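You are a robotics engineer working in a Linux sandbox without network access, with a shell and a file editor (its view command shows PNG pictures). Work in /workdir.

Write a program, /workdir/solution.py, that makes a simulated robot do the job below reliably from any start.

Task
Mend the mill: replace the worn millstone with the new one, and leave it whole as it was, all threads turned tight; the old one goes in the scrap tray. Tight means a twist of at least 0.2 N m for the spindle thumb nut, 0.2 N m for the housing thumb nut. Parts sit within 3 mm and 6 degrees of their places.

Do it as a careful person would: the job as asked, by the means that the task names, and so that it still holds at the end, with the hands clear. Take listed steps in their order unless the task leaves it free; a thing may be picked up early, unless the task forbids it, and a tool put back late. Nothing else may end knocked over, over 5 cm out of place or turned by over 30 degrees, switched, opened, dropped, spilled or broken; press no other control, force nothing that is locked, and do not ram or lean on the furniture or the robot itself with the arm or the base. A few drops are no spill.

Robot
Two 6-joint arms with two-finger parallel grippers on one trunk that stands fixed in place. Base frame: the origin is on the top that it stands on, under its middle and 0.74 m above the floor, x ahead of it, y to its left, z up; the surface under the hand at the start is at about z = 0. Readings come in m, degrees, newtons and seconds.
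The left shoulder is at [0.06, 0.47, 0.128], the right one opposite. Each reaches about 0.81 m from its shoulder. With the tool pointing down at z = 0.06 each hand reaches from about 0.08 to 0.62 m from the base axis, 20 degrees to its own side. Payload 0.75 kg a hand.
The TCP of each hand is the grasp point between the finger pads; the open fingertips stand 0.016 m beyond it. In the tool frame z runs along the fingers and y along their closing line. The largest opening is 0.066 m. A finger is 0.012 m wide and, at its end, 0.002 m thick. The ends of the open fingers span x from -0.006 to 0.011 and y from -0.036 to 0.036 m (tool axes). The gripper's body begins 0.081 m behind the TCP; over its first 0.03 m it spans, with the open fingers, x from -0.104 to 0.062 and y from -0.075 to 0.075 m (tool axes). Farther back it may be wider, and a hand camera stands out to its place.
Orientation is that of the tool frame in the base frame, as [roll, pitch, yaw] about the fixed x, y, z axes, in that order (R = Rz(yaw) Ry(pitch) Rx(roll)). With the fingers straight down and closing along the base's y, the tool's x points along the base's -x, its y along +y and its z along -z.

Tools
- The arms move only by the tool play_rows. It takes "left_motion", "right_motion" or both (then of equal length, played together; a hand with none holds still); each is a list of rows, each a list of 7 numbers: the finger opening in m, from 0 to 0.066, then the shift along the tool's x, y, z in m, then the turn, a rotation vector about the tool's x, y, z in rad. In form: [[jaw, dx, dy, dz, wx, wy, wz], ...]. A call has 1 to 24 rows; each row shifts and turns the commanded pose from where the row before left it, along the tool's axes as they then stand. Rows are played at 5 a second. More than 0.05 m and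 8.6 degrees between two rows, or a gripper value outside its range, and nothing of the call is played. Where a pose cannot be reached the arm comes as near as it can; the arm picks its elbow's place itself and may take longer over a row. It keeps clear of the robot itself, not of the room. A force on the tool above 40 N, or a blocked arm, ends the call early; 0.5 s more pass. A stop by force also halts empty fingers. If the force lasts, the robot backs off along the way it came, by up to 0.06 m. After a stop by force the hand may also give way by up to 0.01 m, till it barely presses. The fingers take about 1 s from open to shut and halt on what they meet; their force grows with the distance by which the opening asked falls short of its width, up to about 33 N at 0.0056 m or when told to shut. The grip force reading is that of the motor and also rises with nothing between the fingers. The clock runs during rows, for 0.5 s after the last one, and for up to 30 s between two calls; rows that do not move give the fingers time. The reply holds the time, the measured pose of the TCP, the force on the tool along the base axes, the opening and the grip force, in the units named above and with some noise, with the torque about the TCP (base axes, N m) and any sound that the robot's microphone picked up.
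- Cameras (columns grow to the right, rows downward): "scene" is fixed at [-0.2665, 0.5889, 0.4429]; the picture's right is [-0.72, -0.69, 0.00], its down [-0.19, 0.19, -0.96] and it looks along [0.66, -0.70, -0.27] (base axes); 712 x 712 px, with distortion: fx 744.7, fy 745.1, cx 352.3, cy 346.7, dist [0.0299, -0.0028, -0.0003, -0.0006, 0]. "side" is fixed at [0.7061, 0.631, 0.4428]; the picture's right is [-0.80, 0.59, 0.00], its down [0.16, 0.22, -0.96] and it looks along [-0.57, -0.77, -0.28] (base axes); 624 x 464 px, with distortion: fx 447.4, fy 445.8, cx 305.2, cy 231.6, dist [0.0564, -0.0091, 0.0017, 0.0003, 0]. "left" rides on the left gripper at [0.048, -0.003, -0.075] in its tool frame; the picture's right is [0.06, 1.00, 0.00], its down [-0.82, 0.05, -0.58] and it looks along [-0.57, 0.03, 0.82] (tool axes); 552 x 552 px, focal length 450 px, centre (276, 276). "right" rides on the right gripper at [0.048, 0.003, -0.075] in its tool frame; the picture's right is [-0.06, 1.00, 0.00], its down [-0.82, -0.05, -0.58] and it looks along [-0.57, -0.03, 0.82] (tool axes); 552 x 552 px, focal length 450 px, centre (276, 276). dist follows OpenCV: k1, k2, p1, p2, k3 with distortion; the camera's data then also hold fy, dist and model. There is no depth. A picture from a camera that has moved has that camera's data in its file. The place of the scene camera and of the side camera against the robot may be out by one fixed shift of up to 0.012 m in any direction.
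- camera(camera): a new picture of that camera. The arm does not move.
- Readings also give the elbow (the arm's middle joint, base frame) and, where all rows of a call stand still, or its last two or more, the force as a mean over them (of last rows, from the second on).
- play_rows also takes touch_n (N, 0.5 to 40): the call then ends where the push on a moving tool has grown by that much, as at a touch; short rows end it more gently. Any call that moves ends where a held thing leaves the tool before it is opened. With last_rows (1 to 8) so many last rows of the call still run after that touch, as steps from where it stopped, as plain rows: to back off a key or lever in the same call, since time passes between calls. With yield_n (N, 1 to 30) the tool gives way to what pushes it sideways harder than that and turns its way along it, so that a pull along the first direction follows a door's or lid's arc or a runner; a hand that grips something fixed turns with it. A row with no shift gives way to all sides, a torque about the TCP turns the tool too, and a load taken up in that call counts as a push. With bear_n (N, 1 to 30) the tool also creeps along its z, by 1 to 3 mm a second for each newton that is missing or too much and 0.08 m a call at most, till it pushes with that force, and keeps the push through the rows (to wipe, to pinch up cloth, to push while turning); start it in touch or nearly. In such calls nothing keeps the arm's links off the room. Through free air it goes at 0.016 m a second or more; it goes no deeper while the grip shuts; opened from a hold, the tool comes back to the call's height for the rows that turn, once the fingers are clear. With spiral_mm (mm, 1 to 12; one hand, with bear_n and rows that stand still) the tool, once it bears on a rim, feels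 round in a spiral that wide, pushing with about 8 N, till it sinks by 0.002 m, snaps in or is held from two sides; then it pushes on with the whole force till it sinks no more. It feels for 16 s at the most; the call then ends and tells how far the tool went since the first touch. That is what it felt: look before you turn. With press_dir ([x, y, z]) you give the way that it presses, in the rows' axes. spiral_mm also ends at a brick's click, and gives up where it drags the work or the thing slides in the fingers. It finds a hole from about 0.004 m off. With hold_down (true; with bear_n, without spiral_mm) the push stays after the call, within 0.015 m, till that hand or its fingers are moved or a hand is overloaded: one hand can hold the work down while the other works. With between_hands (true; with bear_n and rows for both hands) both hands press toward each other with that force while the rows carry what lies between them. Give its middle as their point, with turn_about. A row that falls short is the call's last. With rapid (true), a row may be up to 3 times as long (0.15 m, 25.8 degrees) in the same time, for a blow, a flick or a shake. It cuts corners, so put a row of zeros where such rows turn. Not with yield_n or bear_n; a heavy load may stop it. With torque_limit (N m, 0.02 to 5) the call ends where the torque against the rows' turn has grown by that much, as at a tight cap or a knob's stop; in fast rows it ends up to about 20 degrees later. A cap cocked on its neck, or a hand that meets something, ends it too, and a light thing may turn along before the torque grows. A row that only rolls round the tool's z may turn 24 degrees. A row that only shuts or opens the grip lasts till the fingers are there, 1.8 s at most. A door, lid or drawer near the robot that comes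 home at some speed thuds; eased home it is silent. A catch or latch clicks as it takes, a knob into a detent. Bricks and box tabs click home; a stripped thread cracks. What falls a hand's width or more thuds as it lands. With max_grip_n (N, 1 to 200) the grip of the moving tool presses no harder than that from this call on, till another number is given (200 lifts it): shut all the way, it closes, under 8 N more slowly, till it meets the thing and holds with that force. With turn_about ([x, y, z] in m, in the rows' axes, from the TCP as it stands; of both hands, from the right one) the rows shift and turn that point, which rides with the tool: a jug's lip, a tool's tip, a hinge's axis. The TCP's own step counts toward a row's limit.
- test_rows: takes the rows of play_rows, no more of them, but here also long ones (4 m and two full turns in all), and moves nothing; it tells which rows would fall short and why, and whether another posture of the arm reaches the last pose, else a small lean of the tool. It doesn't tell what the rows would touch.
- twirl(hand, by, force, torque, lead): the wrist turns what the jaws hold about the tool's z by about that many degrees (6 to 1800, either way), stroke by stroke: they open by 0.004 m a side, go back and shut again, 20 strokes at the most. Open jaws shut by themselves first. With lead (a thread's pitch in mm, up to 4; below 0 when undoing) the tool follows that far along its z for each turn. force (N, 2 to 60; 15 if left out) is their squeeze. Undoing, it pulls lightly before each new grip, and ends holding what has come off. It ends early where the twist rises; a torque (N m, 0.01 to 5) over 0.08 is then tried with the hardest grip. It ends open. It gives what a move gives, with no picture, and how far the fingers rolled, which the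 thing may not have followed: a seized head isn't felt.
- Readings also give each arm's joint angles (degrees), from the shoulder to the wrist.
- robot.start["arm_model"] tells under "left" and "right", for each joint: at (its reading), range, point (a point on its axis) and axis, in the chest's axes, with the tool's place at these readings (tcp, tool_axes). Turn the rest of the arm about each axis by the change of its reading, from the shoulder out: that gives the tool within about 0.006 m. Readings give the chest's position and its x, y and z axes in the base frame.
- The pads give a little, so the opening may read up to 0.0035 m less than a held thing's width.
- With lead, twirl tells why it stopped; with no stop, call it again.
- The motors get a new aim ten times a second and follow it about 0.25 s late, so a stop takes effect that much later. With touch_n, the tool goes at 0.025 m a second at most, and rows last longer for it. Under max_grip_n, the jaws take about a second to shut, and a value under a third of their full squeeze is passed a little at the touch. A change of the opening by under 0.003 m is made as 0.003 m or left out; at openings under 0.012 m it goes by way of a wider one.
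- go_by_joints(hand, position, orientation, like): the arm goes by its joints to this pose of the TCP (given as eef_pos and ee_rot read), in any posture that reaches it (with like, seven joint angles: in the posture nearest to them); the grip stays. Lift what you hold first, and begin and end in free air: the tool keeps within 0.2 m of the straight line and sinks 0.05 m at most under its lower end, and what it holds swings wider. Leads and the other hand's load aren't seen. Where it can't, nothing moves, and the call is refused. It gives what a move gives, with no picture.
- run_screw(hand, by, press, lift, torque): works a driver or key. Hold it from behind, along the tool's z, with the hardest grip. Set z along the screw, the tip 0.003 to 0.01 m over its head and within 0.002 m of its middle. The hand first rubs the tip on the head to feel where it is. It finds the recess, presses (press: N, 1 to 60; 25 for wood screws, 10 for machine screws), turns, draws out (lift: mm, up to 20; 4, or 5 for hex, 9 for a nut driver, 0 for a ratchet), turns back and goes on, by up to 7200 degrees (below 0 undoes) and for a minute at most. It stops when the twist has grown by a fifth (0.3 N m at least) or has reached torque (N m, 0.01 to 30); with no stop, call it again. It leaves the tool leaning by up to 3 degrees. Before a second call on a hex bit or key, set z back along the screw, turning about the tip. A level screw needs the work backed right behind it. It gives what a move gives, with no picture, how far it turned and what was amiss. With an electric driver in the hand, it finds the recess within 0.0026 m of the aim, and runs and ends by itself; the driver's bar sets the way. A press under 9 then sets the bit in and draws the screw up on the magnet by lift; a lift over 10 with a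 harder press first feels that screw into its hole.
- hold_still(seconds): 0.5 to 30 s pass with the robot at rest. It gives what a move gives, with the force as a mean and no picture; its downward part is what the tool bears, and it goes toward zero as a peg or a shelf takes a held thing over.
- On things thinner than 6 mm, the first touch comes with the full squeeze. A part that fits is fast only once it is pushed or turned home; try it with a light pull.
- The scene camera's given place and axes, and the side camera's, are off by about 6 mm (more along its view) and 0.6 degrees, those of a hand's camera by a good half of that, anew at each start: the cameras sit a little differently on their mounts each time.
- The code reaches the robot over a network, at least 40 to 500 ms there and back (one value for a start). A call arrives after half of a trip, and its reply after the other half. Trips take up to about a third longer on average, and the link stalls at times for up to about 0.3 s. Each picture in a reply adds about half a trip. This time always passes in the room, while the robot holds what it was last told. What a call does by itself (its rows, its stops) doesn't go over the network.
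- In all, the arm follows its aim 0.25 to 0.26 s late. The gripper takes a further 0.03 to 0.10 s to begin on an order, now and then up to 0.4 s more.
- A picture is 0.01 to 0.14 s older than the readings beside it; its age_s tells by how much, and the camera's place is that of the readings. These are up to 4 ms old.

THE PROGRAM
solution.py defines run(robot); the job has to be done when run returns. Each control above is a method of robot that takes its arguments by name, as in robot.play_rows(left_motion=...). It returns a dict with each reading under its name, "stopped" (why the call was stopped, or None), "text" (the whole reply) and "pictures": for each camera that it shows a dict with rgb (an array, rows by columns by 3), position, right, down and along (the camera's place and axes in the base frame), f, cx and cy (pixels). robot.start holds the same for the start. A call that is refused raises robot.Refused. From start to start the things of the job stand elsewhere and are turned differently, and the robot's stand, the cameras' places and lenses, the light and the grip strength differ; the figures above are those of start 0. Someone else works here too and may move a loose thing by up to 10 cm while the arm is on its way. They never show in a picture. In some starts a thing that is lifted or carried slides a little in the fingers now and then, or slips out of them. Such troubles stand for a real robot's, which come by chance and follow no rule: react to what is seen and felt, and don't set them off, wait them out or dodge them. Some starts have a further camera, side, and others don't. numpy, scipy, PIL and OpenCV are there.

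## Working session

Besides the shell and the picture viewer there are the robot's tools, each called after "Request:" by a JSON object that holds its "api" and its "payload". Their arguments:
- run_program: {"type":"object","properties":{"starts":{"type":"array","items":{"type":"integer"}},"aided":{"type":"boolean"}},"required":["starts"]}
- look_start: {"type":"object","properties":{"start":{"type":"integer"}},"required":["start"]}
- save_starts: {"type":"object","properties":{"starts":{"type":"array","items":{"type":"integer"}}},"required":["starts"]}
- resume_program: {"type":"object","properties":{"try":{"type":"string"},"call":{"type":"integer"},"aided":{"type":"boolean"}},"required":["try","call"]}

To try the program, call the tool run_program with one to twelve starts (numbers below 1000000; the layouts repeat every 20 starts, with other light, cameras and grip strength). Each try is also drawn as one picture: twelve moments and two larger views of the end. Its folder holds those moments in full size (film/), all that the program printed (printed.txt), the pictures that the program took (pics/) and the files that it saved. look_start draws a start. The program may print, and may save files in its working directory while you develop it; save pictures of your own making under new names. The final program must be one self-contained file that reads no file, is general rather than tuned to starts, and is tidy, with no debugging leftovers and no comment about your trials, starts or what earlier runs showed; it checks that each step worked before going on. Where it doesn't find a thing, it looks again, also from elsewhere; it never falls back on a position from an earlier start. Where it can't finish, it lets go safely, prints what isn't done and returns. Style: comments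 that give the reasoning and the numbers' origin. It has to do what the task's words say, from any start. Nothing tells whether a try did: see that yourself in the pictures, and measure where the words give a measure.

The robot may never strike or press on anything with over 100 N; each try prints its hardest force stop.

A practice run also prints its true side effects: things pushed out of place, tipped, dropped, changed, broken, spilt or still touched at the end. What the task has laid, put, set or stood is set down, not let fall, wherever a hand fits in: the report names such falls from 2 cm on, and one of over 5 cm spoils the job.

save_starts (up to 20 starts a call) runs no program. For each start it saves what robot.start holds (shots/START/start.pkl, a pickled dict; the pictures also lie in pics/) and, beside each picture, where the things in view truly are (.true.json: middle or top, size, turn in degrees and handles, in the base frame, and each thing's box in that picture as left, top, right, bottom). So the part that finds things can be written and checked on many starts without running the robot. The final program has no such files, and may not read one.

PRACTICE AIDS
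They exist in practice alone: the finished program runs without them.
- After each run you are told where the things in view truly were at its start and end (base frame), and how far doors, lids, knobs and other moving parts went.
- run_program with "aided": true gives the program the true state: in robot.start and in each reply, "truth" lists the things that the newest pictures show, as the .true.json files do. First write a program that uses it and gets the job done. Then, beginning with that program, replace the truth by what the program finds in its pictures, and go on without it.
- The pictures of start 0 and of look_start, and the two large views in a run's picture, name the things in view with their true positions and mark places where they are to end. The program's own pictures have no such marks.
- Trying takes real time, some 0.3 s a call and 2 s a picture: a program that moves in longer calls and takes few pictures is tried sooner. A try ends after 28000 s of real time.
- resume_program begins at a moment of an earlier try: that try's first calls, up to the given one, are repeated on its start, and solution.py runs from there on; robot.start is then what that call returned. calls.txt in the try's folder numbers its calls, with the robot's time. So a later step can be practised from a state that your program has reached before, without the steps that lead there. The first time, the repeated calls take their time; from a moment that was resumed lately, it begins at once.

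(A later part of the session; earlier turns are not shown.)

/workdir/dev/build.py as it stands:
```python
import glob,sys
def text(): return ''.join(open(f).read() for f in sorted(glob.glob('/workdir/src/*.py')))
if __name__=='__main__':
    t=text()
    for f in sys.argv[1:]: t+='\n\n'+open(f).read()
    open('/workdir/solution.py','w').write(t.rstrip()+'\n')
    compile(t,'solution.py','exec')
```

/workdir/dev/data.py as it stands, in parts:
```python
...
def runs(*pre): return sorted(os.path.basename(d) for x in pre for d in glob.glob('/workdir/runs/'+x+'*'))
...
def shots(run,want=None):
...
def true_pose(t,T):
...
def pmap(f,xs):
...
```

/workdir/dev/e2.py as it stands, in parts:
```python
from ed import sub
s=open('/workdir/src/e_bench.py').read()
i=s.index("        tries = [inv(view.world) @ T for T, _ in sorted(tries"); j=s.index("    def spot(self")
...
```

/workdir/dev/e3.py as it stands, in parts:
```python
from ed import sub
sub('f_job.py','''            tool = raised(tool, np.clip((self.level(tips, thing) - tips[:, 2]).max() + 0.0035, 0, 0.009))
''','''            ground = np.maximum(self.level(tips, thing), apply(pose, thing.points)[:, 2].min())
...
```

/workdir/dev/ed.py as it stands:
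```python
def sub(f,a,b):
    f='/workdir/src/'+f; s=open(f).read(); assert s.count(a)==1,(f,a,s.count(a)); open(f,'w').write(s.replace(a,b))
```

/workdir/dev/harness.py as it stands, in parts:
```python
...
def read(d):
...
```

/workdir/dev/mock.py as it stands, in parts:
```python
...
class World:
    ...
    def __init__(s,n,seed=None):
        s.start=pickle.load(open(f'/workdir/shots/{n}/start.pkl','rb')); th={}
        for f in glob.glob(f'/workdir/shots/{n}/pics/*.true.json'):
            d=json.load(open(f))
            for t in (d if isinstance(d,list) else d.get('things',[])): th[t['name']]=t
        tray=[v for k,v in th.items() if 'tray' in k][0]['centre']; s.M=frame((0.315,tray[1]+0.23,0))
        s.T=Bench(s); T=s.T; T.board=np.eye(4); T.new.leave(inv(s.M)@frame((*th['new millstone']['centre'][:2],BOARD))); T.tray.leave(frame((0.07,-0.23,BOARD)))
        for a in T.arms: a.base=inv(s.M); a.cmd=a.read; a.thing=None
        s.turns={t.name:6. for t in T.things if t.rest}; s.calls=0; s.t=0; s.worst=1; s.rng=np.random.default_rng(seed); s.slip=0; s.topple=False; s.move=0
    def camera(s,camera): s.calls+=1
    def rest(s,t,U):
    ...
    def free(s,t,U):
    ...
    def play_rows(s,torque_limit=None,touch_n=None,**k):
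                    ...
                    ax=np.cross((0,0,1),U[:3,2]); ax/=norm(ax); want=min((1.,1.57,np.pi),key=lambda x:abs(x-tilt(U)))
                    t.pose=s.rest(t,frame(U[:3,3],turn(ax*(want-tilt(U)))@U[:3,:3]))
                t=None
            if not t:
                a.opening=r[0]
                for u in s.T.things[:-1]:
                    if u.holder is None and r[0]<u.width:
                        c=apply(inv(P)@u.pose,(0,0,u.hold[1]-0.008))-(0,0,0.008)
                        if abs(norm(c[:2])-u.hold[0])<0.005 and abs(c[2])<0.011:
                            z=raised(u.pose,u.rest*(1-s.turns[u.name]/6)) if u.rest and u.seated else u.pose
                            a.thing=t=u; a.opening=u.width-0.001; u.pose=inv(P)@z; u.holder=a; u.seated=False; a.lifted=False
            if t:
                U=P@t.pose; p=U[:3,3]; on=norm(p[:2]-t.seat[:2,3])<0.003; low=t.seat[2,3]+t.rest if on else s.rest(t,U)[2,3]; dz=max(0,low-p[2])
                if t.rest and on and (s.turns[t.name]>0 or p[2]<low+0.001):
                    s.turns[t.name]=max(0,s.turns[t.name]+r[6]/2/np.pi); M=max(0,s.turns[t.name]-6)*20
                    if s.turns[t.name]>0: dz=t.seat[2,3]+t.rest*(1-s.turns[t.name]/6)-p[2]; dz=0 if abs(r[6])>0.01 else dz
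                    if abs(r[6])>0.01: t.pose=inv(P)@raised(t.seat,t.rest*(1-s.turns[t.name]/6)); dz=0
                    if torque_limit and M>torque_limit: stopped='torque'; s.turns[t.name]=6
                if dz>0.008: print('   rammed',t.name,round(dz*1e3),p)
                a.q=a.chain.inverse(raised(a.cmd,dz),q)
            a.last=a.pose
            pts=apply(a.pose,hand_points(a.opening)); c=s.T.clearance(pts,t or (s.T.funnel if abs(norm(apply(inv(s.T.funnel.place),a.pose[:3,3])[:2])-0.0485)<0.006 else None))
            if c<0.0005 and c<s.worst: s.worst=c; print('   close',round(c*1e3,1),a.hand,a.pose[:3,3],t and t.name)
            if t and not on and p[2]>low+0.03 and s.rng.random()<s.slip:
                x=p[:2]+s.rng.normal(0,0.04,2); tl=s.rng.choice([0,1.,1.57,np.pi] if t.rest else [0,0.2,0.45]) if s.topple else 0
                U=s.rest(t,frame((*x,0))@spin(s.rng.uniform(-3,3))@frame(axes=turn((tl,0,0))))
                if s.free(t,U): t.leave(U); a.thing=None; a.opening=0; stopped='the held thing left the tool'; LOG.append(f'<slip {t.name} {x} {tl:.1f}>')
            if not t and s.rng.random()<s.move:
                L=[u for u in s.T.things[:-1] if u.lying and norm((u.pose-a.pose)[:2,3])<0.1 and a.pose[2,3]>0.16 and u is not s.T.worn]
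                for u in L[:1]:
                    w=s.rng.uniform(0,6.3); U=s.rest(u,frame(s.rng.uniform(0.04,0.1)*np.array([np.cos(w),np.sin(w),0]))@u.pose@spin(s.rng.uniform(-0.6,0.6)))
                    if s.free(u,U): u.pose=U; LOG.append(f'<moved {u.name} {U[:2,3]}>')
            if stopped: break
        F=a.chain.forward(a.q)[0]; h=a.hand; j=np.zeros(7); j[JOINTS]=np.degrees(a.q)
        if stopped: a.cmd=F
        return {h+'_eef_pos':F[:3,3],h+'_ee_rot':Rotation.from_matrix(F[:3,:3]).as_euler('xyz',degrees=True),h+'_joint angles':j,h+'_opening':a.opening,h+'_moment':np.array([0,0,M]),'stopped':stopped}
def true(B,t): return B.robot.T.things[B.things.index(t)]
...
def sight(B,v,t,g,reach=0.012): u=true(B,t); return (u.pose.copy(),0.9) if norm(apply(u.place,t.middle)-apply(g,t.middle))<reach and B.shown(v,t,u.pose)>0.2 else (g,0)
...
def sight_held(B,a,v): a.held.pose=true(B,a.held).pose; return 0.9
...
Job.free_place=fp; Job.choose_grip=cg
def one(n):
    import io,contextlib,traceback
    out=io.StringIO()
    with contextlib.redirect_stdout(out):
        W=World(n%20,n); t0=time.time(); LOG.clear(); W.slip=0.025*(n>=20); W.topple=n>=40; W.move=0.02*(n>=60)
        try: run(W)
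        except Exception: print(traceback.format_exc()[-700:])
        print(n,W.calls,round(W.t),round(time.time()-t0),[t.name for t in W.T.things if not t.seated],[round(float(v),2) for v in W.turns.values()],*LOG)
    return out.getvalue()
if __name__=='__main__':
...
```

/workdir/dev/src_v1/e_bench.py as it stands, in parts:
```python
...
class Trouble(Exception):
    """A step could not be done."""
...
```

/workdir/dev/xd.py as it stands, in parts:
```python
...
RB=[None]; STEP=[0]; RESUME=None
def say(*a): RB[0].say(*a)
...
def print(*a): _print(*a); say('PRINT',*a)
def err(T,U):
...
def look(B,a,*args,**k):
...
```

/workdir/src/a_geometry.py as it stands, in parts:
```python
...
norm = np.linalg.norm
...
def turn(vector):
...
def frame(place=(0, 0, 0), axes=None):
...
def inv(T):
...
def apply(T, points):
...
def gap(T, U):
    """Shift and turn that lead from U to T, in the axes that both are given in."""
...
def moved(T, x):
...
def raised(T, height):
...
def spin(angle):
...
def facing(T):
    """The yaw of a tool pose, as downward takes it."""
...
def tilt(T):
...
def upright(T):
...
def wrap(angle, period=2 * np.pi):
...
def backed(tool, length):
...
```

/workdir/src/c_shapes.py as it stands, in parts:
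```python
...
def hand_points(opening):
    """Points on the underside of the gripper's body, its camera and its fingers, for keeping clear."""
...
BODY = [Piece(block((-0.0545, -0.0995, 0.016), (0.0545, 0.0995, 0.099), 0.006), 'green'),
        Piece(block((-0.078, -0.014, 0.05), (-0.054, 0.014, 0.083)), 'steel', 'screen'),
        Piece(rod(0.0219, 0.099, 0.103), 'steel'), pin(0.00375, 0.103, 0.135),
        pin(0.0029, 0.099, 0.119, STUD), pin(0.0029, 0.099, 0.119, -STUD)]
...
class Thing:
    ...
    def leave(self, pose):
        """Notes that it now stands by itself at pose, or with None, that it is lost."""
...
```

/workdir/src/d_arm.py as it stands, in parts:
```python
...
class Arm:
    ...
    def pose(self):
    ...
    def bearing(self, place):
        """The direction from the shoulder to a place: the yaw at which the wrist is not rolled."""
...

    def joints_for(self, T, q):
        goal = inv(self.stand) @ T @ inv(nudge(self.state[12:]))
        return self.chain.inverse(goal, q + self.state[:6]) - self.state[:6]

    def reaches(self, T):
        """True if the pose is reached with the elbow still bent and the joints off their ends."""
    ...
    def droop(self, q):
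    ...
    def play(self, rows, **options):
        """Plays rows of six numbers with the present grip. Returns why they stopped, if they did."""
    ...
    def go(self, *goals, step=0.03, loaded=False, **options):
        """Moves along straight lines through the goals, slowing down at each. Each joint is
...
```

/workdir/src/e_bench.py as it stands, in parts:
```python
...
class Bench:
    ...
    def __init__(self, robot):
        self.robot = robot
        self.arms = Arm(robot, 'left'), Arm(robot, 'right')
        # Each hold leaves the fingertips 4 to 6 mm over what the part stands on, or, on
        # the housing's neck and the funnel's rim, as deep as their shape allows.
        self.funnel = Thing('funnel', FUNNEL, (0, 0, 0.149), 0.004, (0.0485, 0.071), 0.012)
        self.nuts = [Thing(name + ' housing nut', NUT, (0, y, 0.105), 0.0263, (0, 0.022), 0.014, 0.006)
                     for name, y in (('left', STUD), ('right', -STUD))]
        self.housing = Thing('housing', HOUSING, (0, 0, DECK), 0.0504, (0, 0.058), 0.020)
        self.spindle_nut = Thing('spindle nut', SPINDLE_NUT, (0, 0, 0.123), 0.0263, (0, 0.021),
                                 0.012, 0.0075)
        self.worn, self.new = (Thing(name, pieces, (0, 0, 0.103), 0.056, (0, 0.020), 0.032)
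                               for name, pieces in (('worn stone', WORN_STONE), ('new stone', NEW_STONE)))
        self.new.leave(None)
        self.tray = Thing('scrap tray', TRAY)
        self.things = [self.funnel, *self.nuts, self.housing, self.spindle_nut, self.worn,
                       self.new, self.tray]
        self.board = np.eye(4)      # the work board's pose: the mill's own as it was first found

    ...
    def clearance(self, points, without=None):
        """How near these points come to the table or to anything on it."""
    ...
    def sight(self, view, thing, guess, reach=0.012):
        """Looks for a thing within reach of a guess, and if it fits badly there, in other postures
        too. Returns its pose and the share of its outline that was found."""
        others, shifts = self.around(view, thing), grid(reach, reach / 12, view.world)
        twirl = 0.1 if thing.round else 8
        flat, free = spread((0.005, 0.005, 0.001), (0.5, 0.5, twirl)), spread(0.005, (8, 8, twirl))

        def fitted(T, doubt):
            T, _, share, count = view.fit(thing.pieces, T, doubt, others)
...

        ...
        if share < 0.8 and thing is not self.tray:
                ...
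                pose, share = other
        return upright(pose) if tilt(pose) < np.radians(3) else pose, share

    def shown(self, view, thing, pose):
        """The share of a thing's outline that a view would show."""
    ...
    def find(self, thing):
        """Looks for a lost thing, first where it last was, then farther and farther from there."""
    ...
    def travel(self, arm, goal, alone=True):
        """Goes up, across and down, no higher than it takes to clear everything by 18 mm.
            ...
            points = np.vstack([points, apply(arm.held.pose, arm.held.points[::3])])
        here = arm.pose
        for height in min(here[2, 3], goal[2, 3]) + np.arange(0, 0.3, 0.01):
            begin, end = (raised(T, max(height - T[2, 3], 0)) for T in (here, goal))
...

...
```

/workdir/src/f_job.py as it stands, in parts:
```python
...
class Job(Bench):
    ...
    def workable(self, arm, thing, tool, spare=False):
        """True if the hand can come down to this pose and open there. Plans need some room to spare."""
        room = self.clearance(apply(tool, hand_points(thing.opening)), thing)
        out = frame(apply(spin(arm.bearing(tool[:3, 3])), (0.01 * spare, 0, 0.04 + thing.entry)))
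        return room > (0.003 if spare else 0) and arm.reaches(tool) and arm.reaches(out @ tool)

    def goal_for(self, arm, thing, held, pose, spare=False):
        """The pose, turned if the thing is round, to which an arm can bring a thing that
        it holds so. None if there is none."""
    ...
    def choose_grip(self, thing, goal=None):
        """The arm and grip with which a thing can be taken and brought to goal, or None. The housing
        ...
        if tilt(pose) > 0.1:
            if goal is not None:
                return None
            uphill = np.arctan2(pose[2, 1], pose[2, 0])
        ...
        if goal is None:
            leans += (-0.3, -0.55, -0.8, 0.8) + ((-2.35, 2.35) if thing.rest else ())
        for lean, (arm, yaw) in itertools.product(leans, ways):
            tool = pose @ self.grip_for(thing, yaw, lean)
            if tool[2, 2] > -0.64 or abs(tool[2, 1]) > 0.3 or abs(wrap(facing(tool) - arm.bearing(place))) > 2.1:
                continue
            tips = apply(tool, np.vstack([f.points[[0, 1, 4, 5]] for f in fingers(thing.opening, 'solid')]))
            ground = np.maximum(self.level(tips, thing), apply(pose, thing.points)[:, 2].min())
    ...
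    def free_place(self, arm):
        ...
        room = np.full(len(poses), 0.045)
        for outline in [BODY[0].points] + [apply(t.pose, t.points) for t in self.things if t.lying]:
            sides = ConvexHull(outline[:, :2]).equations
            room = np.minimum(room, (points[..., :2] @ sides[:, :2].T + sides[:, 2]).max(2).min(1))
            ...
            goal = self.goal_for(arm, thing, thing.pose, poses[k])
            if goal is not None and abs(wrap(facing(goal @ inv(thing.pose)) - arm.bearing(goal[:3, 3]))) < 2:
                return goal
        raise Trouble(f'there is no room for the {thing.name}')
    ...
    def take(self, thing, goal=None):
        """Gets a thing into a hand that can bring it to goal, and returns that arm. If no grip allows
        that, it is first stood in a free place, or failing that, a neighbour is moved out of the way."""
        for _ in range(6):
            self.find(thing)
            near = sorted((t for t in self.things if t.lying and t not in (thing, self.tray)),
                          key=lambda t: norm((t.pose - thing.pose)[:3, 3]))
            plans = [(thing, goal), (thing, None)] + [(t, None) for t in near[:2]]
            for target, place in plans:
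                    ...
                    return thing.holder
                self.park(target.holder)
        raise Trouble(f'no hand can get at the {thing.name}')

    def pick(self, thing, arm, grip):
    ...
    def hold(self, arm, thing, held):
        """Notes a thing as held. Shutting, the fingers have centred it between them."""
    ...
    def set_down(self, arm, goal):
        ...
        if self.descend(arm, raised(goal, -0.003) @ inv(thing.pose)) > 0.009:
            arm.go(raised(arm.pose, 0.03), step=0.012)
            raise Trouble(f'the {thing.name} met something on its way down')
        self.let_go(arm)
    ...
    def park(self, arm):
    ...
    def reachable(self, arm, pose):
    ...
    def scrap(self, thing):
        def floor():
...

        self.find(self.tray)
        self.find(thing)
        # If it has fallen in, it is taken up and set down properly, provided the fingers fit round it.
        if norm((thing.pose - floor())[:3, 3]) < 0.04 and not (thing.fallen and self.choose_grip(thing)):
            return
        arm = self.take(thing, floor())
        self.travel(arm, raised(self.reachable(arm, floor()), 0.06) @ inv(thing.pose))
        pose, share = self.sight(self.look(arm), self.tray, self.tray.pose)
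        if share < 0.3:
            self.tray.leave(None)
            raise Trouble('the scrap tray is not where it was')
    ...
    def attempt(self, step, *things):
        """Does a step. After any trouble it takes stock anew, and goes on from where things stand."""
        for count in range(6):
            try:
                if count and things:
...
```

```bash
cd /workdir/dev && export OMP_NUM_THREADS=1 && cat > e4.py <<'E'
from ed import sub
sub('f_job.py','''            leans += (-0.3, -0.55, -0.8, 0.8) + ((-2.35, 2.35) if thing.rest else ())
''','''            leans += tuple(lean * sign for lean in np.linspace(0.26, np.pi, 12) for sign in (1, -1)
                           if lean < 0.8 or thing.rest)
''')
sub('f_job.py','''        return room > (0.003 if spare else 0) and arm.reaches(tool) and arm.reaches(out @ tool)
''','''        return room > 0.003 * spare and all(map(arm.reaches, (tool, out @ tool, backed(tool, 0.05))))
''')
sub('f_job.py','''        for _ in range(6):
            self.find(thing)
            near = sorted((t for t in self.things if t.lying and t not in (thing, self.tray)),
                          key=lambda t: norm((t.pose - thing.pose)[:3, 3]))
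''','''        spared = [thing, self.tray, self.worn]
        for _ in range(8):
            self.find(thing)
            near = sorted((t for t in self.things if t.lying and t not in spared),
                          key=lambda t: norm((t.pose - thing.pose)[:3, 3]))
''')
sub('f_job.py','''                self.park(target.holder)
''','''                self.park(target.holder)
                spared.append(target)
''')
sub('f_job.py','''        for outline in [BODY[0].points] + [apply(t.pose, t.points) for t in self.things if t.lying]:
''','''        for outline in [BODY[0].points] + self.blocked + [apply(t.pose, t.points) for t in self.things if t.lying]:
''')
sub('f_job.py','''            arm.go(raised(arm.pose, 0.03), step=0.012)
            raise Trouble(f'the {thing.name} met''','''            self.blocked.append(apply(goal, thing.points))
            arm.go(raised(arm.pose, 0.03), step=0.012)
            raise Trouble(f'the {thing.name} met''')
sub('e_bench.py','''        self.board = np.eye(4) ''','''        self.blocked = []           # outlines of places where something unknown was in the way
        self.board = np.eye(4) ''')
s=open('mock.py').read()
i=s.index("            if not t and s.rng.random()<s.move:"); j=s.index("            if stopped: break")
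s=s[:i]+s[j:]
s=s.replace("                if dz>0.008: print('   rammed',t.name,round(dz*1e3),p)\n","                assert dz<0.012,('rammed',t.name,p)\n")
s=s.replace("if s.free(t,U): t.leave(U);","if s.free(t,U): s.slips+=1; s.slip*=s.slips<3; t.leave(U);").replace("s.move=0\n","s.move=0; s.slips=0\n")
s=s.replace("if c<0.0005 and c<s.worst:","if c<-0.002 and c<s.worst-0.004:")
s=s.replace("def one(n):",'''_pick=Job.pick
def pick(B,t,*a):
    s=B.robot; u=true(B,t)
    if u.lying and s.rng.random()<s.move:
        w=s.rng.uniform(0,6.3); U=s.rest(u,frame(s.rng.uniform(0.04,0.1)*np.array([np.cos(w),np.sin(w),0]))@u.pose@spin(s.rng.uniform(-0.6,0.6)))
        if s.free(u,U): u.pose=U; LOG.append(f'<moved {u.name} {U[:2,3]}>')
    return _pick(B,t,*a)
Job.pick=pick
def one(n):''').replace("W.move=0.02*(n>=60)","W.move=0.25*(n>=60)")
s=s.replace("    return out.getvalue()","""    r=out.getvalue(); ok='mended' in r and 'close' not in r
    return f'{n} ok {W.calls} '+' '.join(x for x in LOG if x[0]=='<') if ok else '\\n'.join(l[:600] for l in dict.fromkeys(r.replace(' ^','').replace('^','').split('\\n')) if l.strip() and 'slipped' not in l and 'not where' not in l and 'Not done' not in l and 'File' not in l and 'assert' not in l)""")
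open('mock.py','w').write(s)
E
python3 e4.py; time timeout 575 python3 mock.py $(seq 60 83)
```

```text
   close -12.4 left [-0.02  0.39  0.09] left housing nut
   close -17.4 left [-0.02  0.39  0.08] left housing nut
   close -24.5 left [0.   0.39 0.06] None
The mill is mended.
60 520 985 26 ['worn stone', 'scrap tray'] [6.02, 6.02, 6.02] funnel@0.10,0.38 <slip funnel [0.13 0.38] 0.2> left hous@-0.03,0.39 <slip left housing nut [-0.06  0.23] 1.6> right hou@0.13,-0.39 housing@0.08,0.18/45 spindle n@-0.03,0.39 [worn stone r 0 17] <moved new stone [-0.11  0.08]> [new stone l 0 9] [left housing nut none True] [left housing nut l -69 45] left hous@-0.03,0.39~4 [funnel none True] [funnel l 118 11] funnel@0.10,0.38 <slip funnel [0.08 0.4 ] 0.0> <moved funnel [0.14 0.34]>
   close -3.5 left [-0.12  0.27  0.03] None
Trouble: the fingers did not get hold of the left housing nut.
The mill is mended.
61 604 1112 31 ['worn stone', 'scrap tray'] [6.02, 6.02, 6.02] funnel@0.10,0.38 <slip funnel [0.1  0.36] 0.5> left hous@-0.03,0.39 <slip left housing nut [-0.12  0.26] 3.1> right hou@0.13,-0.39 housing@0.03,0.19/-90 <slip housing [-0.01  0.21] 0.5> [housing l 90 26] housing@0.03,0.19/-90 spindle n@-0.03,0.39 [worn stone r 0 17] [left housing nut none True] [left housing nut l -70 45] [left housing nut none True] [left housing nut l -70 45] [left housing nut none True] [left housing nut l -70 45] <moved left housing nut [-0.13  0.31]> [left housing nut none True] [left housing nut l -112 45] le
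62 ok 462 <slip funnel [-0.08 -0.38] 0.2> <slip spindle nut [ 0.09 -0.15] 0.0>
   close -12.7 right [ 0.1  -0.39  0.05] None
Trouble: no hand can get at the spindle nut.
63 527 885 33 ['funnel', 'left housing nut', 'right housing nut', 'housing', 'spindle nut', 'worn stone', 'scrap tray'] [0.0, 0.0, 0.0] [funnel r -50 0] funnel@-0.04,-0.38 left hous@0.13,0.39 right hou@0.13,-0.39 <slip right housing nut [ 0.12 -0.32] 1.0> housing@-0.09,-0.21/0 spindle n@0.07,-0.39 [new stone l 0 17] <moved spindle nut [ 0.06 -0.34]> <slip spindle nut [ 0.07 -0.2 ] 1.6> [spindle nut none True] [spindle nut none False] [right housing nut r -97 49] right hou@0.13,-0.39 <slip right housing nut [ 0.13 -0.32] 1.6> [spindle nut none True] [spindle nut none False] [right housing nut r
64 ok 469 <slip right housing nut [ 0.14 -0.44] 0.0> <slip spindle nut [ 0.09 -0.35] 0.0> <moved funnel [-0.09 -0.43]>
65 ok 514 <slip funnel [-0.08 -0.31] 0.0> <slip right housing nut [ 0.07 -0.14] 3.1> <slip housing [ 0.06 -0.39] 0.2> <moved housing [ 0.05 -0.45]>
Trouble: no hand can get at the left housing nut.
66 575 1027 26 ['funnel', 'left housing nut', 'worn stone', 'scrap tray'] [0.0, 6.02, 6.02] funnel@0.10,0.38 left hous@-0.03,0.39 <slip left housing nut [-0.06  0.43] 1.6> right hou@0.13,-0.39 <slip right housing nut [ 0.18 -0.41] 1.0> housing@0.04,0.19/-90 spindle n@-0.02,0.39 [worn stone r 0 17] <moved new stone [-0.12  0.19]> [right housing nut none True] [right housing nut r -29 42] <moved right housing nut [ 0.11 -0.42]> [right housing nut none True] [right housing nut r -31 42] right hou@0.13,-0.39 [left housing nut none True] [left housing nut none False] <moved funnel [0.15 0.44]> [lef
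 "all", line 1487, in run
AssertionError: ('reach', array([  68.53,    0.06,   99.63,   -0.  ,   80.27, -175.  ]), array([-0.12, -0.1 ,  0.18]))
67 347 679 20 ['funnel', 'left housing nut', 'right housing nut', 'housing', 'worn stone', 'scrap tray'] [0.0, 0.0, 6.02] [funnel r -50 0] funnel@-0.04,-0.38 <slip funnel [ 0.01 -0.42] 0.5> left hous@0.13,0.39 right hou@0.13,-0.37 <slip right housing nut [ 0.16 -0.41] 3.1> housing@-0.09,-0.22/0 <slip housing [-0.09 -0.25] 0.0> spindle n@0.13,-0.35 [new stone l 0 17] <moved new stone [-0.1   0.32]> [new stone l 0 17] <moved housing [-0.1 -0.2]> [housing r -25 0]
68 ok 523 <slip funnel [-0.07 -0.33] 0.2> <slip spindle nut [ 0.03 -0.43] 0.0> <slip new stone [-0.13  0.22] 0.0> <moved new stone [-0.1   0.17]> <moved spindle nut [ 0.01 -0.34]>
Trouble: no hand can get at the right housing nut.
69 539 942 29 ['funnel', 'left housing nut', 'right housing nut', 'worn stone', 'scrap tray'] [0.0, 0.0, 6.02] funnel@0.10,0.38 <slip funnel [0.06 0.32] 0.0> left hous@-0.03,0.39 <slip left housing nut [-0.02  0.18] 1.6> right hou@0.13,-0.39 <slip right housing nut [ 0.01 -0.14] 1.0> housing@0.11,0.15/0 spindle n@-0.03,0.39 [worn stone r 0 17] [new stone l -50 0] [right housing nut none True] [right housing nut none False] [left housing nut l 17 22] left hous@-0.03,0.39~25 [right housing nut none True] [right housing nut none False] <moved funnel [0.05 0.28]> [right housing nut none True] [rig
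70 ok 559 <slip funnel [-0.   -0.37] 0.0> <moved new stone [-0.13  0.24]> <slip spindle nut [ 0.16 -0.3 ] 3.1> <slip spindle nut [ 0.14 -0.33] 1.0> <moved housing [-0.06 -0.19]> <moved housing [-0.13 -0.16]>
71 ok 556 <slip right housing nut [ 0.06 -0.39] 1.0> <moved new stone [-0.18  0.17]> <moved new stone [-0.2   0.09]> <moved housing [0.01 0.18]> <slip right housing nut [ 0.05 -0.33] 1.6> <slip right housing nut [ 0.08 -0.4 ] 0.0>
72 ok 496 <slip right housing nut [ 0.12 -0.35] 1.6> <slip housing [-0.    0.18] 0.2> <slip right housing nut [ 0.18 -0.4 ] 0.0>
73 ok 582 <slip funnel [-0.03 -0.42] 0.0> <slip spindle nut [ 0.04 -0.36] 1.6> <moved right housing nut [ 0.13 -0.48]> <moved right housing nut [ 0.16 -0.52]> <slip right housing nut [ 0.16 -0.3 ] 1.0> <moved right housing nut [ 0.19 -0.33]> <moved right housing nut [ 0.18 -0.39]>
74 ok 548 <slip funnel [0.07 0.23] 0.5> <slip housing [-0.07  0.27] 0.0> <slip housing [-0.09  0.27] 0.0> <moved housing [-0.16  0.34]> <moved housing [-0.07  0.38]> <moved right housing nut [ 0.09 -0.39]>
Traceback (most recent call last):
AssertionError: ('rammed', 'worn stone', array([ 0.07, -0.23,  0.02]))
75 196 405 10 ['funnel', 'left housing nut', 'right housing nut', 'housing', 'spindle nut', 'worn stone', 'new stone', 'scrap tray'] [0.0, 0.0, 0.0] [funnel r -50 0] funnel@-0.04,-0.38 <slip funnel [-0.07 -0.38] 0.2> left hous@0.13,0.39 right hou@0.13,-0.39 <slip right housing nut [ 0.08 -0.22] 0.0> housing@-0.09,-0.20/0 spindle n@0.13,-0.39
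 "all", line 1487, in run
AssertionError: ('reach', array([  72.53,    3.32,   93.68,   -0.  ,   82.95, -176.22]), array([-0.14, -0.08,  0.19]))
76 322 627 17 ['funnel', 'left housing nut', 'right housing nut', 'housing', 'worn stone', 'scrap tray'] [0.0, 0.0, 6.02] [funnel r -50 0] funnel@-0.04,-0.38 <slip funnel [-0.05 -0.4 ] 0.2> left hous@0.13,0.39 right hou@0.13,-0.39 <slip right housing nut [ 0.1  -0.37] 3.1> housing@-0.09,-0.22/0 <slip housing [-0.13 -0.18] 0.0> spindle n@-0.03,-0.28 [new stone l 0 17] <moved new stone [-0.08  0.34]> [new stone l 0 17] [housing r -50 0]
77 583 1067 24 ['funnel', 'worn stone', 'scrap tray'] [6.02, 6.02, 6.02] funnel@0.10,0.38 left hous@-0.03,0.39 <slip left housing nut [0.04 0.31] 1.0> right hou@0.13,-0.39 housing@0.05,0.19/45 spindle n@-0.03,0.39 [worn stone r 0 17] <moved new stone [-0.09  0.11]> [new stone l 0 9] <moved spindle nut [-0.   0.3]> [left housing nut none True] [left housing nut l 35 3] left hous@-0.03,0.39~10 <moved funnel [0.03 0.44]> <moved funnel [0.05 0.4 ]> <slip funnel [0.05 0.34] 0.0> <moved funnel [-0.04  0.34]> <moved funnel [-0.04  0.41]> <slip funnel [-0.01  0.29] 0.2>
Trouble: no hand can get at the right housing nut.
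78 556 956 30 ['funnel', 'left housing nut', 'right housing nut', 'worn stone', 'scrap tray'] [0.0, 0.0, 6.02] funnel@0.10,0.38 left hous@-0.03,0.39 right hou@0.13,-0.39 housing@0.05,0.19/45 <slip housing [-0.    0.19] 0.2> spindle n@-0.05,0.32 [worn stone r 0 17] [new stone l 25 0] [housing none True] [housing l 90 11] housing@-0.00,0.19/-90 <slip right housing nut [ 0.07 -0.1 ] 1.0> [right housing nut none True] [right housing nut none False] funnel@0.10,0.38 [right housing nut none True] [right housing nut none False] <moved left housing nut [0.01 0.35]> [right housing nut none True] [right
79 ok 610 <slip left housing nut [-0.05  0.42] 1.0> <slip right housing nut [ 0.11 -0.38] 1.6> <slip spindle nut [0.01 0.33] 1.6> <moved spindle nut [0.04 0.3 ]> <moved housing [0.01 0.2 ]> <moved right housing nut [ 0.2  -0.36]> <moved right housing nut [ 0.14 -0.35]> <moved left housing nut [0.03 0.39]>
   close -3.4 left [-0.15  0.29  0.03] None
Trouble: the fingers did not get hold of the spindle nut.
80 360 671 19 ['funnel', 'left housing nut', 'right housing nut', 'housing', 'spindle nut', 'worn stone', 'scrap tray'] [0.0, 0.0, 0.0] funnel@0.10,0.38 left hous@-0.03,0.39 right hou@0.13,-0.39 <slip right housing nut [ 0.16 -0.44] 1.6> housing@-0.00,0.19/-90 spindle n@-0.05,0.32 <slip spindle nut [-0.06  0.27] 3.1> [worn stone r 0 17] [spindle nut none True] [spindle nut l -112 30] <moved spindle nut [-0.15  0.29]> [spindle nut none True] [spindle nut l 45 45] [spindle nut none True] [spindle nut l 45 45] [spindle nut none True] [spindle nut l 45 45] [spindle nut none True] [spindle nut l 45
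81 ok 479 <slip right housing nut [ 0.01 -0.34] 0.0> <slip housing [0.08 0.23] 0.5> <slip housing [0.05 0.25] 0.0> <moved spindle nut [-0.04  0.24]>
82 ok 546 <slip spindle nut [-0.04 -0.27] 3.1> <moved new stone [-0.12  0.22]> <moved new stone [-0.03  0.26]> <moved new stone [-0.06  0.22]> <slip spindle nut [ 0.1  -0.09] 0.0>
   close -3.5 left [0.16 0.34 0.03] None
Trouble: the fingers did not get hold of the left housing nut.
83 540 989 26 ['funnel', 'left housing nut', 'worn stone', 'scrap tray'] [0.0, 6.02, 6.02] [funnel r -50 0] funnel@-0.04,-0.38 left hous@0.13,0.39 <slip left housing nut [0.16 0.33] 3.1> right hou@0.13,-0.39 housing@-0.09,-0.21/0 <slip housing [-0.19 -0.16] 0.5> [housing r 90 26] housing@-0.09,-0.21/0 <slip housing [-0.16 -0.25] 0.5> [housing r 90 26] housing@-0.09,-0.21/0 spindle n@0.07,-0.35 [new stone l 0 17] [left housing nut none True] [left housing nut l 9 45] [left housing nut none True] [left housing nut l 9 45] <moved left housing nut [0.2  0.28]> [left housing nut none True] [left ho
real	5m8.995s
user	9m45.900s
sys	0m18.496s
```

```bash
cd /workdir/dev && export OMP_NUM_THREADS=1 && cat > e5.py <<'E'
from ed import sub
sub('d_arm.py','''    def joints_for(self, T, q):''','''    def roll_at(self, T):
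        """How far the wrist is rolled, anticlockwise, with the tool at this pose."""
        return wrap(facing(T) - self.bearing(T[:3, 3]))

    def joints_for(self, T, q):''')
sub('e_bench.py','''        here = arm.pose
        for height in min(''','''        before, after = (arm.bearing(T[:3, 3]) + arm.roll_at(T) for T in (arm.pose, goal))
        if abs(after - before) > 2.8:       # the shorter way round might run the wrist into its stop
            rise = max(0.2 - arm.pose[2, 3], 0)
            self.travel(arm, moved(arm.pose, np.array([0, 0, rise, 0, 0, (after - before) / 2])), alone=False)
        here = arm.pose
        for height in min(''')
sub('f_job.py','''        room = self.clearance(apply(tool, hand_points(thing.opening)), thing)
        out = frame(apply(spin(arm.bearing(tool[:3, 3])), (0.01 * spare, 0, 0.04 + thing.entry)))
        return room > 0.003 * spare and all(map(arm.reaches, (tool, out @ tool, backed(tool, 0.05))))
''','''        out = frame(apply(spin(arm.bearing(tool[:3, 3])), (0.01 * spare, 0, 0.04 + thing.entry)))
        way = [tool, backed(tool, 0.025), backed(tool, 0.05), raised(tool, 0.025)]
        return (abs(arm.roll_at(tool)) < 2.2 - 0.1 * spare and all(map(arm.reaches, (tool, way[2], out @ tool)))
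                and all(self.clearance(apply(T, hand_points(thing.opening)), thing) > 0.003 * spare for T in way))
''')
sub('f_job.py','''abs(tool[2, 1]) > 0.3 or abs(wrap(facing(tool) - arm.bearing(place))) > 2.1:
                continue
''','''abs(tool[2, 1]) > 0.3:
                continue    # the hand would lean by over 50 degrees, or sideways by over 17
''')
sub('f_job.py','''            if goal is not None and abs(wrap(facing(goal @ inv(thing.pose)) - arm.bearing(goal[:3, 3]))) < 2:
''','''            if goal is not None:
''')
sub('f_job.py','''        self.find(self.tray)
        self.find(thing)
        # If it has fallen in, it is taken up and set down properly, provided the fingers fit round it.
        if norm((thing.pose - floor())[:3, 3]) < 0.04 and not (thing.fallen and self.choose_grip(thing)):
            return
''','''        self.find(self.tray)
        self.find(thing)
        # What has fallen into the tray is taken out again; the stone too, if the fingers fit round it.
        for other in self.things:
            if other.lying and other is not self.tray and norm((other.pose - floor())[:2, 3]) < 0.05:
                if other is not thing:
                    self.park(self.take(other))
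                elif not (thing.fallen and self.choose_grip(thing)):
                    return
''')
sub('f_job.py','''        for count in range(6):
            try:''','''        for count in range(8):
            try:''')
s=open('mock.py').read()
s=s.replace("abs(norm(c[:2])-u.hold[0])<0.005 and abs(c[2])<0.011","abs(norm(c[:2])-u.hold[0])<0.008 and abs(c[2])<0.011")
open('mock.py','w').write(s)
E
python3 e5.py; time timeout 578 python3 mock.py 60 61 66 67 75 76 77 80 83 $(seq 84 94) | cut -c1-520
```

```text
60 ok 507 <slip funnel [0.13 0.38] 0.2> <slip left housing nut [-0.06  0.23] 1.6> <moved new stone [-0.11  0.08]> <moved funnel [0.15 0.46]>
61 ok 513 <slip funnel [0.1  0.36] 0.5> <slip left housing nut [-0.12  0.26] 3.1> <slip housing [-0.01  0.21] 0.5>
Trouble: no hand can get at the left housing nut.
66 641 1126 35 ['funnel', 'left housing nut', 'worn stone', 'scrap tray'] [0.0, 6.02, 6.02] funnel@0.10,0.38 left hous@-0.03,0.39 <slip left housing nut [-0.06  0.43] 1.6> right hou@0.13,-0.39 <slip right housing nut [ 0.18 -0.41] 1.0> housing@0.04,0.19/-90 spindle n@-0.02,0.39 [worn stone r 0 17] <moved new stone [-0.12  0.19]> [right housing nut none True] [right housing nut r -29 42] <moved right housing nut [ 0.11 -0.42]> [right housing nut none True] [right housing nut r -31 42] right hou@0.13,-0.39 [left hous
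t
AssertionError: ('reach', array([ -3.69,  42.77,  51.39,  15.5 , 128.57,  22.05]), array([ 0.16, -0.42,  0.15]))
67 372 718 21 ['funnel', 'left housing nut', 'right housing nut', 'worn stone', 'scrap tray'] [0.0, 0.0, 6.02] [funnel r -50 0] funnel@-0.04,-0.38 <slip funnel [ 0.01 -0.42] 0.5> left hous@0.13,0.39 right hou@0.13,-0.37 <slip right housing nut [ 0.16 -0.41] 3.1> housing@-0.09,-0.22/0 <slip housing [-0.09 -0.25] 0.0> spindle n@0.13,-0.35 [new stone l 0 17] <moved new stone [-0.1   0.32]> [new stone l 0 17] <moved housing [-0.1 -0.2]> [housing r -25 0] [right housing nut none True] [right housing nut r -84 45] right 
75 ok 603 <slip funnel [-0.07 -0.38] 0.2> <slip right housing nut [ 0.08 -0.22] 0.0> <moved spindle nut [ 0.14 -0.35]> <slip housing [-0.2  -0.06] 0.5> <moved housing [-0.08 -0.16]> <moved funnel [-0.12 -0.43]> <moved funnel [-0.09 -0.35]>
76 ok 562 <slip funnel [-0.05 -0.4 ] 0.2> <slip right housing nut [ 0.1  -0.37] 3.1> <slip housing [-0.13 -0.18] 0.0> <moved new stone [-0.08  0.34]> <moved right housing nut [ 0.21 -0.43]> <moved funnel [-0.08 -0.46]>
77 ok 639 <slip left housing nut [0.04 0.31] 1.0> <moved new stone [-0.09  0.11]> <moved spindle nut [-0.   0.3]> <moved funnel [0.03 0.44]> <moved funnel [0.05 0.4 ]> <slip funnel [0.05 0.34] 0.0> <moved funnel [-0.04  0.34]> <moved funnel [-0.04  0.41]> <slip funnel [-0.01  0.29] 0.2>
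80 ok 505 <slip right housing nut [ 0.16 -0.44] 1.6> <slip spindle nut [-0.06  0.27] 3.1> <moved spindle nut [-0.15  0.29]>
83 ok 520 <slip left housing nut [0.16 0.33] 3.1> <slip housing [-0.19 -0.16] 0.5> <slip housing [-0.16 -0.25] 0.5>
    return _pick(B,t,*a)
AssertionError: ('reach', array([  9.14,  45.53,  34.41,   6.58, 127.49,  13.76]), array([ 0.2 , -0.34,  0.17]))
84 289 566 16 ['funnel', 'left housing nut', 'right housing nut', 'worn stone', 'scrap tray'] [0.0, 0.0, 6.02] [funnel r -50 0] funnel@-0.04,-0.38 left hous@0.13,0.39 right hou@0.13,-0.39 <slip right housing nut [ 0.18 -0.37] 3.1> housing@-0.09,-0.21/0 spindle n@0.10,-0.39 [new stone l 0 17] [right housing nut none True] [right housing nut r -11 30]
85 ok 450 <slip housing [-0.1  -0.13] 0.5>
86 ok 520 <slip left housing nut [0.08 0.44] 0.0> <slip housing [-0.2  0. ] 0.0> <slip funnel [0.06 0.17] 0.5> <moved funnel [0.02 0.33]>
Trouble: no hand can get at the left housing nut.
87 606 1073 42 ['funnel', 'left housing nut', 'worn stone', 'scrap tray'] [0.0, 6.02, 6.02] [funnel r -50 0] funnel@-0.04,-0.38 <slip funnel [-0.06 -0.29] 0.2> left hous@0.13,0.39 <slip left housing nut [0.17 0.39] 3.1> right hou@0.13,-0.39 <slip right housing nut [ 0.11 -0.39] 0.0> housing@-0.09,-0.15/0 spindle n@0.03,-0.39 [new stone l 0 17] <moved spindle nut [ 0.   -0.43]> [left housing nut none True] [left housing nut none False] [funnel r -55 11] funnel@-0.04,-0.38 [left housing nut none True] [left housing n
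88 ok 485 <slip left housing nut [-0.    0.15] 0.0> <moved housing [-0.09 -0.26]> <moved housing [-0.14 -0.22]> <moved right housing nut [ 0.07 -0.46]>
89 ok 541 <slip funnel [0.08 0.16] 0.0> <slip housing [-0.03  0.28] 0.5> <slip worn stone [ 0.07 -0.22] 0.0> <moved new stone [-0.01  0.17]> <moved right housing nut [ 0.12 -0.3 ]> <moved funnel [0.14 0.18]>
90 ok 621 <slip housing [-0.14 -0.05] 0.0> <moved housing [-0.16  0.03]> <moved left housing nut [0.06 0.43]> <moved funnel [-0.03 -0.29]> <moved funnel [-0.11 -0.28]> <slip funnel [-0.07 -0.34] 0.5> <slip funnel [-0.06 -0.4 ] 0.2> <moved funnel [-0.06 -0.46]>
91 ok 577 <slip housing [0.1  0.21] 0.2> <moved housing [0.14 0.19]> <moved housing [0.17 0.14]> <slip right housing nut [ 0.18 -0.32] 1.6> <moved left housing nut [0.01 0.4 ]>
Trouble: no hand can get at the right housing nut.
92 672 1137 68 ['funnel', 'left housing nut', 'right housing nut', 'worn stone', 'scrap tray'] [0.0, 0.0, 6.02] funnel@0.10,0.38 <slip funnel [0.06 0.26] 0.0> left hous@0.13,0.39 right hou@0.13,-0.39 <slip right housing nut [ 0.05 -0.15] 0.0> housing@-0.04,0.35/-45 spindle n@-0.06,0.23 [worn stone r 0 17] <slip spindle nut [-0.03  0.14] 3.1> [spindle nut none True] [spindle nut l -7 15] spindle n@-0.11,0.22~124 [spindle nut none True] [spindle nut l -50 30] spindle n@-0.11,0.22~19 [right housing nut none True] [rig
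93 ok 498 <slip left housing nut [0.15 0.35] 3.1> <slip right housing nut [ 0.1  -0.35] 0.0> <slip spindle nut [ 0.05 -0.39] 0.0> <moved new stone [-0.13  0.31]>
94 ok 508 <slip spindle nut [-0.02  0.11] 0.0> <moved right housing nut [ 0.07 -0.31]> <slip funnel [0.08 0.45] 0.5>
real	5m2.258s
user	9m32.056s
sys	0m16.834s
```

```bash
cd /workdir/dev && export OMP_NUM_THREADS=1 && cat > t32.py <<'E'
from mock import *
W=World(0,0); B=W.T; B.__class__=Job; B.new.leave(None)
print('shoulders',[a.shoulder for a in B.arms],np.degrees(B.arms[0].chain.limits).T)
for t,tl in ((B.nuts[0],0),(B.funnel,0),(B.housing,0),(B.new,0),(B.nuts[0],1.57)):
    keep=t.pose,t.seated; print(t.name,tl)
    for x in np.arange(-0.24,0.25,0.04):
        row=''
        for y in np.arange(0.14,0.54,0.04):
            t.leave(W.rest(t,frame((x,y,0))@spin(1)@frame(axes=turn((tl,0,0))))); c=B.choose_grip(t)
            row+='.' if c is None else str(min(9,int((180-np.degrees(tilt(c[1])))/10)))
        print(f'{x:5.2f}',row,end=' | ' if round(x/0.04)%4 else '\n')
    print(); t.pose,t.seated=keep
E
time timeout 570 python3 t32.py
```

```text
shoulders [array([-0.26,  0.41,  0.13]), array([-0.26, -0.53,  0.13])] [[-175. -104.    2. -175. -105. -175.]
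 [ 175.   70.  178.  175.  126.  175.]]
left housing nut 0
-0.24 0000000000 | -0.20 0000000000 | -0.16 0000000000
-0.12 0000000000 | -0.08 0000000000 | -0.04 0000000000 |  0.00 0000000000
 0.04 0000000000 |  0.08 0000000000 |  0.12 0000000000 |  0.16 0000000000
 0.20 0000000000 |  0.24 0000000000 | 
funnel 0
-0.24 0000000000 | -0.20 0000000000 | -0.16 0000000000
-0.12 0000000000 | -0.08 0000000000 | -0.04 0000000000 |  0.00 0000000000
 0.04 0000000000 |  0.08 0000000000 |  0.12 0000000000 |  0.16 0000000000
 0.20 0000000000 |  0.24 0000000000 | 
housing 0
-0.24 0000000000 | -0.20 0000000000 | -0.16 0000000000
-0.12 0000000000 | -0.08 0000000000 | -0.04 0000000000 |  0.00 0000000000
 0.04 0000000000 |  0.08 0000000000 |  0.12 0000000000 |  0.16 0000000000
 0.20 0000000000 |  0.24 0000000000 | 
new stone 0
-0.24 0000000000 | -0.20 0000000000 | -0.16 0000000000
-0.12 0000000000 | -0.08 0000000000 | -0.04 1000000000 |  0.00 1000000000
 0.04 1000000000 |  0.08 0000000000 |  0.12 0000000000 |  0.16 0000000000
 0.20 0000000000 |  0.24 0000000000 | 
left housing nut 1.57
-0.24 4555555544 | -0.20 7755555544 | -0.16 8875555554
-0.12 8885555554 | -0.08 9875555555 | -0.04 9785555555 |  0.00 9775555555
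 0.04 9455445555 |  0.08 5554444455 |  0.12 7555544455 |  0.16 7775555455
 0.20 8777775555 |  0.24 9887777757 | 
real	0m18.893s
user	0m18.763s
sys	0m0.144s
```

```bash
cd /workdir/dev && export OMP_NUM_THREADS=1 && cat > t33.py <<'E'
"sight_held and sight on recorded pictures: shares and shifts against what was logged"
from data import *
def one(run):
    out=[]
    for n,B,v,T in shots(run):
        a=v.arm; t=a.held
        if t:
            old=t.pose; sh=B.sight_held(a,v); d=gap(t.pose,old); out.append(('held',run,n,t.name,sh,norm(d[:3])*1e3,np.degrees(norm(d[3:5]))))
        else:
            for t in B.things:
                if t.lying and B.shown(v,t,t.pose)>0.8 and norm((v.world@t.pose)[:3,3])<0.24:
                    g=true_pose(t,T)
                    if g is None or norm((g-t.pose)[:3,3])>0.01: continue
                    t0=time.time(); P,sh=B.sight(v,t,t.pose); out.append(('lying',run,n,t.name,sh,norm((P-t.pose)[:3,3])*1e3,np.degrees(tilt(P)),time.time()-t0))
    return out
if __name__=='__main__':
    R=sum(pmap(one,runs(*sys.argv[1:])),[]); pickle.dump(R,open('t33.pkl','wb'))
    for k in sorted({(r[0],r[3]) for r in R}):
        S=[r for r in R if (r[0],r[3])==k]; A=np.array([r[4:7] for r in S])
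        print(k,len(S),'share',np.percentile(A[:,0],[0,5,50]),'shift',np.percentile(A[:,1],[50,95,100]),'tilt',np.percentile(A[:,2],[50,95,100]),[(r[1][2]+r[1][-3:],r[2]) for r in sorted(S,key=lambda r:-r[5]-r[6]/3)[:3]])
E
time timeout 570 python3 t33.py 014_ 012_
```

```text
('held', 'funnel') 130 share [0.3  0.64 0.8 ] shift [0.03 0.64 1.17] tilt [0.04 0.49 1.14] [('2t58', 31), ('2t59', 28), ('2t61', 31)]
('held', 'housing') 144 share [0.73 0.81 0.92] shift [0.   0.03 0.15] tilt [0.   0.02 0.15] [('2t60', 286), ('2t63', 301), ('2t65', 183)]
('held', 'left housing nut') 111 share [0.75 0.84 0.92] shift [0.12 0.28 0.54] tilt [0.17 0.44 0.61] [('4109', 368), ('2t64', 62), ('4t71', 63)]
('held', 'new stone') 102 share [0.64 0.73 0.89] shift [0.   0.04 0.08] tilt [0.   0.12 0.24] [('2t60', 186), ('2t59', 181), ('2t56', 190)]
('held', 'right housing nut') 113 share [0.11 0.61 0.89] shift [0.13 6.34 8.38] tilt [0.16 1.36 3.89] [('2t55', 218), ('2t55', 184), ('2t55', 156)]
('held', 'spindle nut') 114 share [0.63 0.69 0.86] shift [0.02 0.21 5.82] tilt [ 0.03  0.42 30.72] [('2t65', 216), ('2t58', 257), ('2t60', 206)]
('held', 'worn stone') 58 share [0.95 0.97 0.99] shift [0.   0.37 0.73] tilt [0.   0.31 0.58] [('2t54', 167), ('2t60', 168), ('2t64', 160)]
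('lying', 'funnel') 8 share [0.83 0.83 0.89] shift [1.39 3.26 3.44] tilt [0. 0. 0.] [('2t60', 367), ('4106', 423), ('4t66', 386)]
('lying', 'housing') 58 share [0.85 0.95 0.98] shift [0.65 1.5  6.68] tilt [0. 0. 0.] [('4108', 117), ('4t71', 323), ('2t54', 264)]
('lying', 'left housing nut') 71 share [0.76 0.79 0.87] shift [0.58 4.37 6.01] tilt [0.   0.   4.78] [('4t66', 386), ('4101', 372), ('2t59', 455)]
('lying', 'new stone') 40 share [0.92 0.93 0.97] shift [0.69 4.39 5.19] tilt [0. 0. 0.] [('4t67', 177), ('4t68', 170), ('2t62', 169)]
('lying', 'right housing nut') 59 share [0.7  0.74 0.81] shift [0.37 1.5  3.55] tilt [0.   0.   7.55] [('4t70', 326), ('4t66', 308), ('2t63', 314)]
('lying', 'spindle nut') 65 share [0.8  0.83 0.91] shift [0.44 1.78 2.61] tilt [0.   0.   3.91] [('4101', 151), ('4t71', 232), ('2t60', 198)]
('lying', 'worn stone') 45 share [0.93 0.95 0.98] shift [1.3  2.11 2.5 ] tilt [0. 0. 0.] [('2t56', 177), ('4106', 211), ('2t57', 201)]
real	1m33.058s
user	2m54.555s
sys	0m3.073s
```

```bash
cd /workdir/dev && export OMP_NUM_THREADS=1 && python3 - <<'E'
from ed import sub
sub('e_bench.py','''        return upright(pose) if tilt(pose) < np.radians(3) else pose, share
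''','''        return upright(pose) if tilt(pose) < max(0.05, 0.0025 / thing.radius) else pose, share
''')
E
time timeout 570 python3 replay.py 014_ | grep -v "^[0-9]* [lr] look" | cut -c1-220
```

```text
014_start100 rms [0.34 0.22 0.27 0.07 0.07 0.07] max [0.72 0.4  0.55 0.21 0.14 0.24] lowest shares [0.74 0.75 0.75] missed []
014_start101 rms [0.35 0.29 0.64 0.08 0.07 0.05] max [1.49 0.96 3.71 0.23 0.14 0.16] lowest shares [0.53 0.62 0.63] missed []
014_start106 rms [0.29 0.27 0.34 0.09 0.11 0.06] max [0.81 0.83 1.36 0.25 0.4  0.14] lowest shares [0.52 0.55 0.61] missed []
014_start108 rms [0.39 0.54 0.38 0.1  0.13 0.07] max [1.11 1.74 1.37 0.26 0.51 0.17] lowest shares [0.73 0.74 0.74] missed []
014_start109 rms [0.63 0.42 0.53 0.18 0.26 0.1 ] max [2.48 1.34 1.69 0.94 0.99 0.34] lowest shares [0.64 0.71 0.73] missed []
014_start110 rms [0.35 0.48 0.34 0.1  0.1  0.08] max [0.8  1.87 1.43 0.27 0.24 0.29] lowest shares [0.57 0.66 0.72] missed []
014_start66 rms [0.26 0.23 0.27 0.08 0.06 0.06] max [0.58 0.51 1.01 0.27 0.13 0.12] lowest shares [0.63 0.63 0.65] missed []
014_start67 rms [0.28 0.36 0.35 0.1  0.06 0.07] max [0.67 0.99 1.18 0.39 0.16 0.18] lowest shares [0.67 0.68 0.7 ] missed []
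014_start68 rms [0.33 0.28 0.43 0.08 0.1  0.07] max [1.24 0.73 2.1  0.29 0.29 0.22] lowest shares [0.59 0.62 0.75] missed []
014_start69 rms [0.35 0.25 0.27 0.07 0.08 0.06] max [0.77 0.7  0.75 0.18 0.22 0.13] lowest shares [0.52 0.53 0.56] missed []
014_start70 rms [0.28 0.48 0.32 0.1  0.08 0.1 ] max [0.74 1.49 0.8  0.24 0.22 0.37] lowest shares [0.7  0.71 0.73] missed []
014_start71 rms [0.48 0.54 0.49 0.08 0.16 0.08] max [1.77 1.89 2.11 0.22 0.75 0.33] lowest shares [0.52 0.6  0.62] missed []
real	1m59.138s
user	3m46.756s
sys	0m3.048s
```

```bash
cd /workdir/dev && cat > x5.py <<'E'
# insertion experiment: right after a part is taken off, put it back from offsets by the built-in spiral
PLAN={'funnel':[(2.5,5,8)],'left housing nut':[(2.5,5,8),(2.5,3,12),(4,5,12)]}
LASTSTEP=3
RNG=np.random.default_rng()
def trials(B,arm):
    thing=arm.held; goal=B.reachable(arm,thing.seat)
    def over(h,aside=(0,0)): return frame((*aside[:2],h))@goal@inv(thing.pose)
    def off(): return np.round((thing.place-goal)[:3,3]*1e3-(0,0,thing.entry*1e3),1)
    for r,push,wide in PLAN.get(thing.name,[]):
        w=RNG.uniform(0,6.283); aside=r*1e-3*np.array([np.cos(w),np.sin(w)])
        arm.go(over(thing.entry+0.013,aside),step=0.008); B.look(arm)
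        for h in (0.008,0.004): arm.go(over(thing.entry+h,aside),step=0.004)
        arm.go(over(thing.entry-0.002,aside),step=0.002,loaded=True); a=off(); g=thing.pose; t0=RB[0].time
        down=[float(x) for x in -arm.pose[2,:3]]
        arm.play([np.zeros(6)]*2,bear_n=push,spiral_mm=wide,press_dir=down); txt=arm.reply['text']; dt=RB[0].time-t0
        arm.drag,arm.aim=np.zeros(6),arm.q-arm.droop(arm.q); b=off(); F=arm.reply[arm.hand+'_contact_force']
        arm.play([np.zeros(6)]*2); c=off(); B.look(arm)
        skip=('left_','right_','chest','time_s','truth')
        say('SPIRAL',thing.name,arm.hand,r,push,wide,'from',a,'to',b,c,'seen',off(),'slid',np.round(err(thing.pose,g),1),f'{dt:.0f}s',F,' / '.join(l for l in txt.split('\n') if not l.startswith(skip))[:400])
        arm.go(raised(arm.pose,0.010-off()[2]*1e-3),step=0.004,loaded=True)
_park=Job.park
def park(B,arm):
    t=arm.held
    if not hasattr(t,'tried') and norm((t.place-t.seat)[:2,3])<0.01:
        t.tried=1; trials(B,arm)
    _park(B,arm)
Job.park=park
Job.steps=lambda s: Job_steps(s)[:LASTSTEP]
E
cd .. && python3 dev/build.py dev/xd.py dev/x5.py
```

```text
(no output)
```

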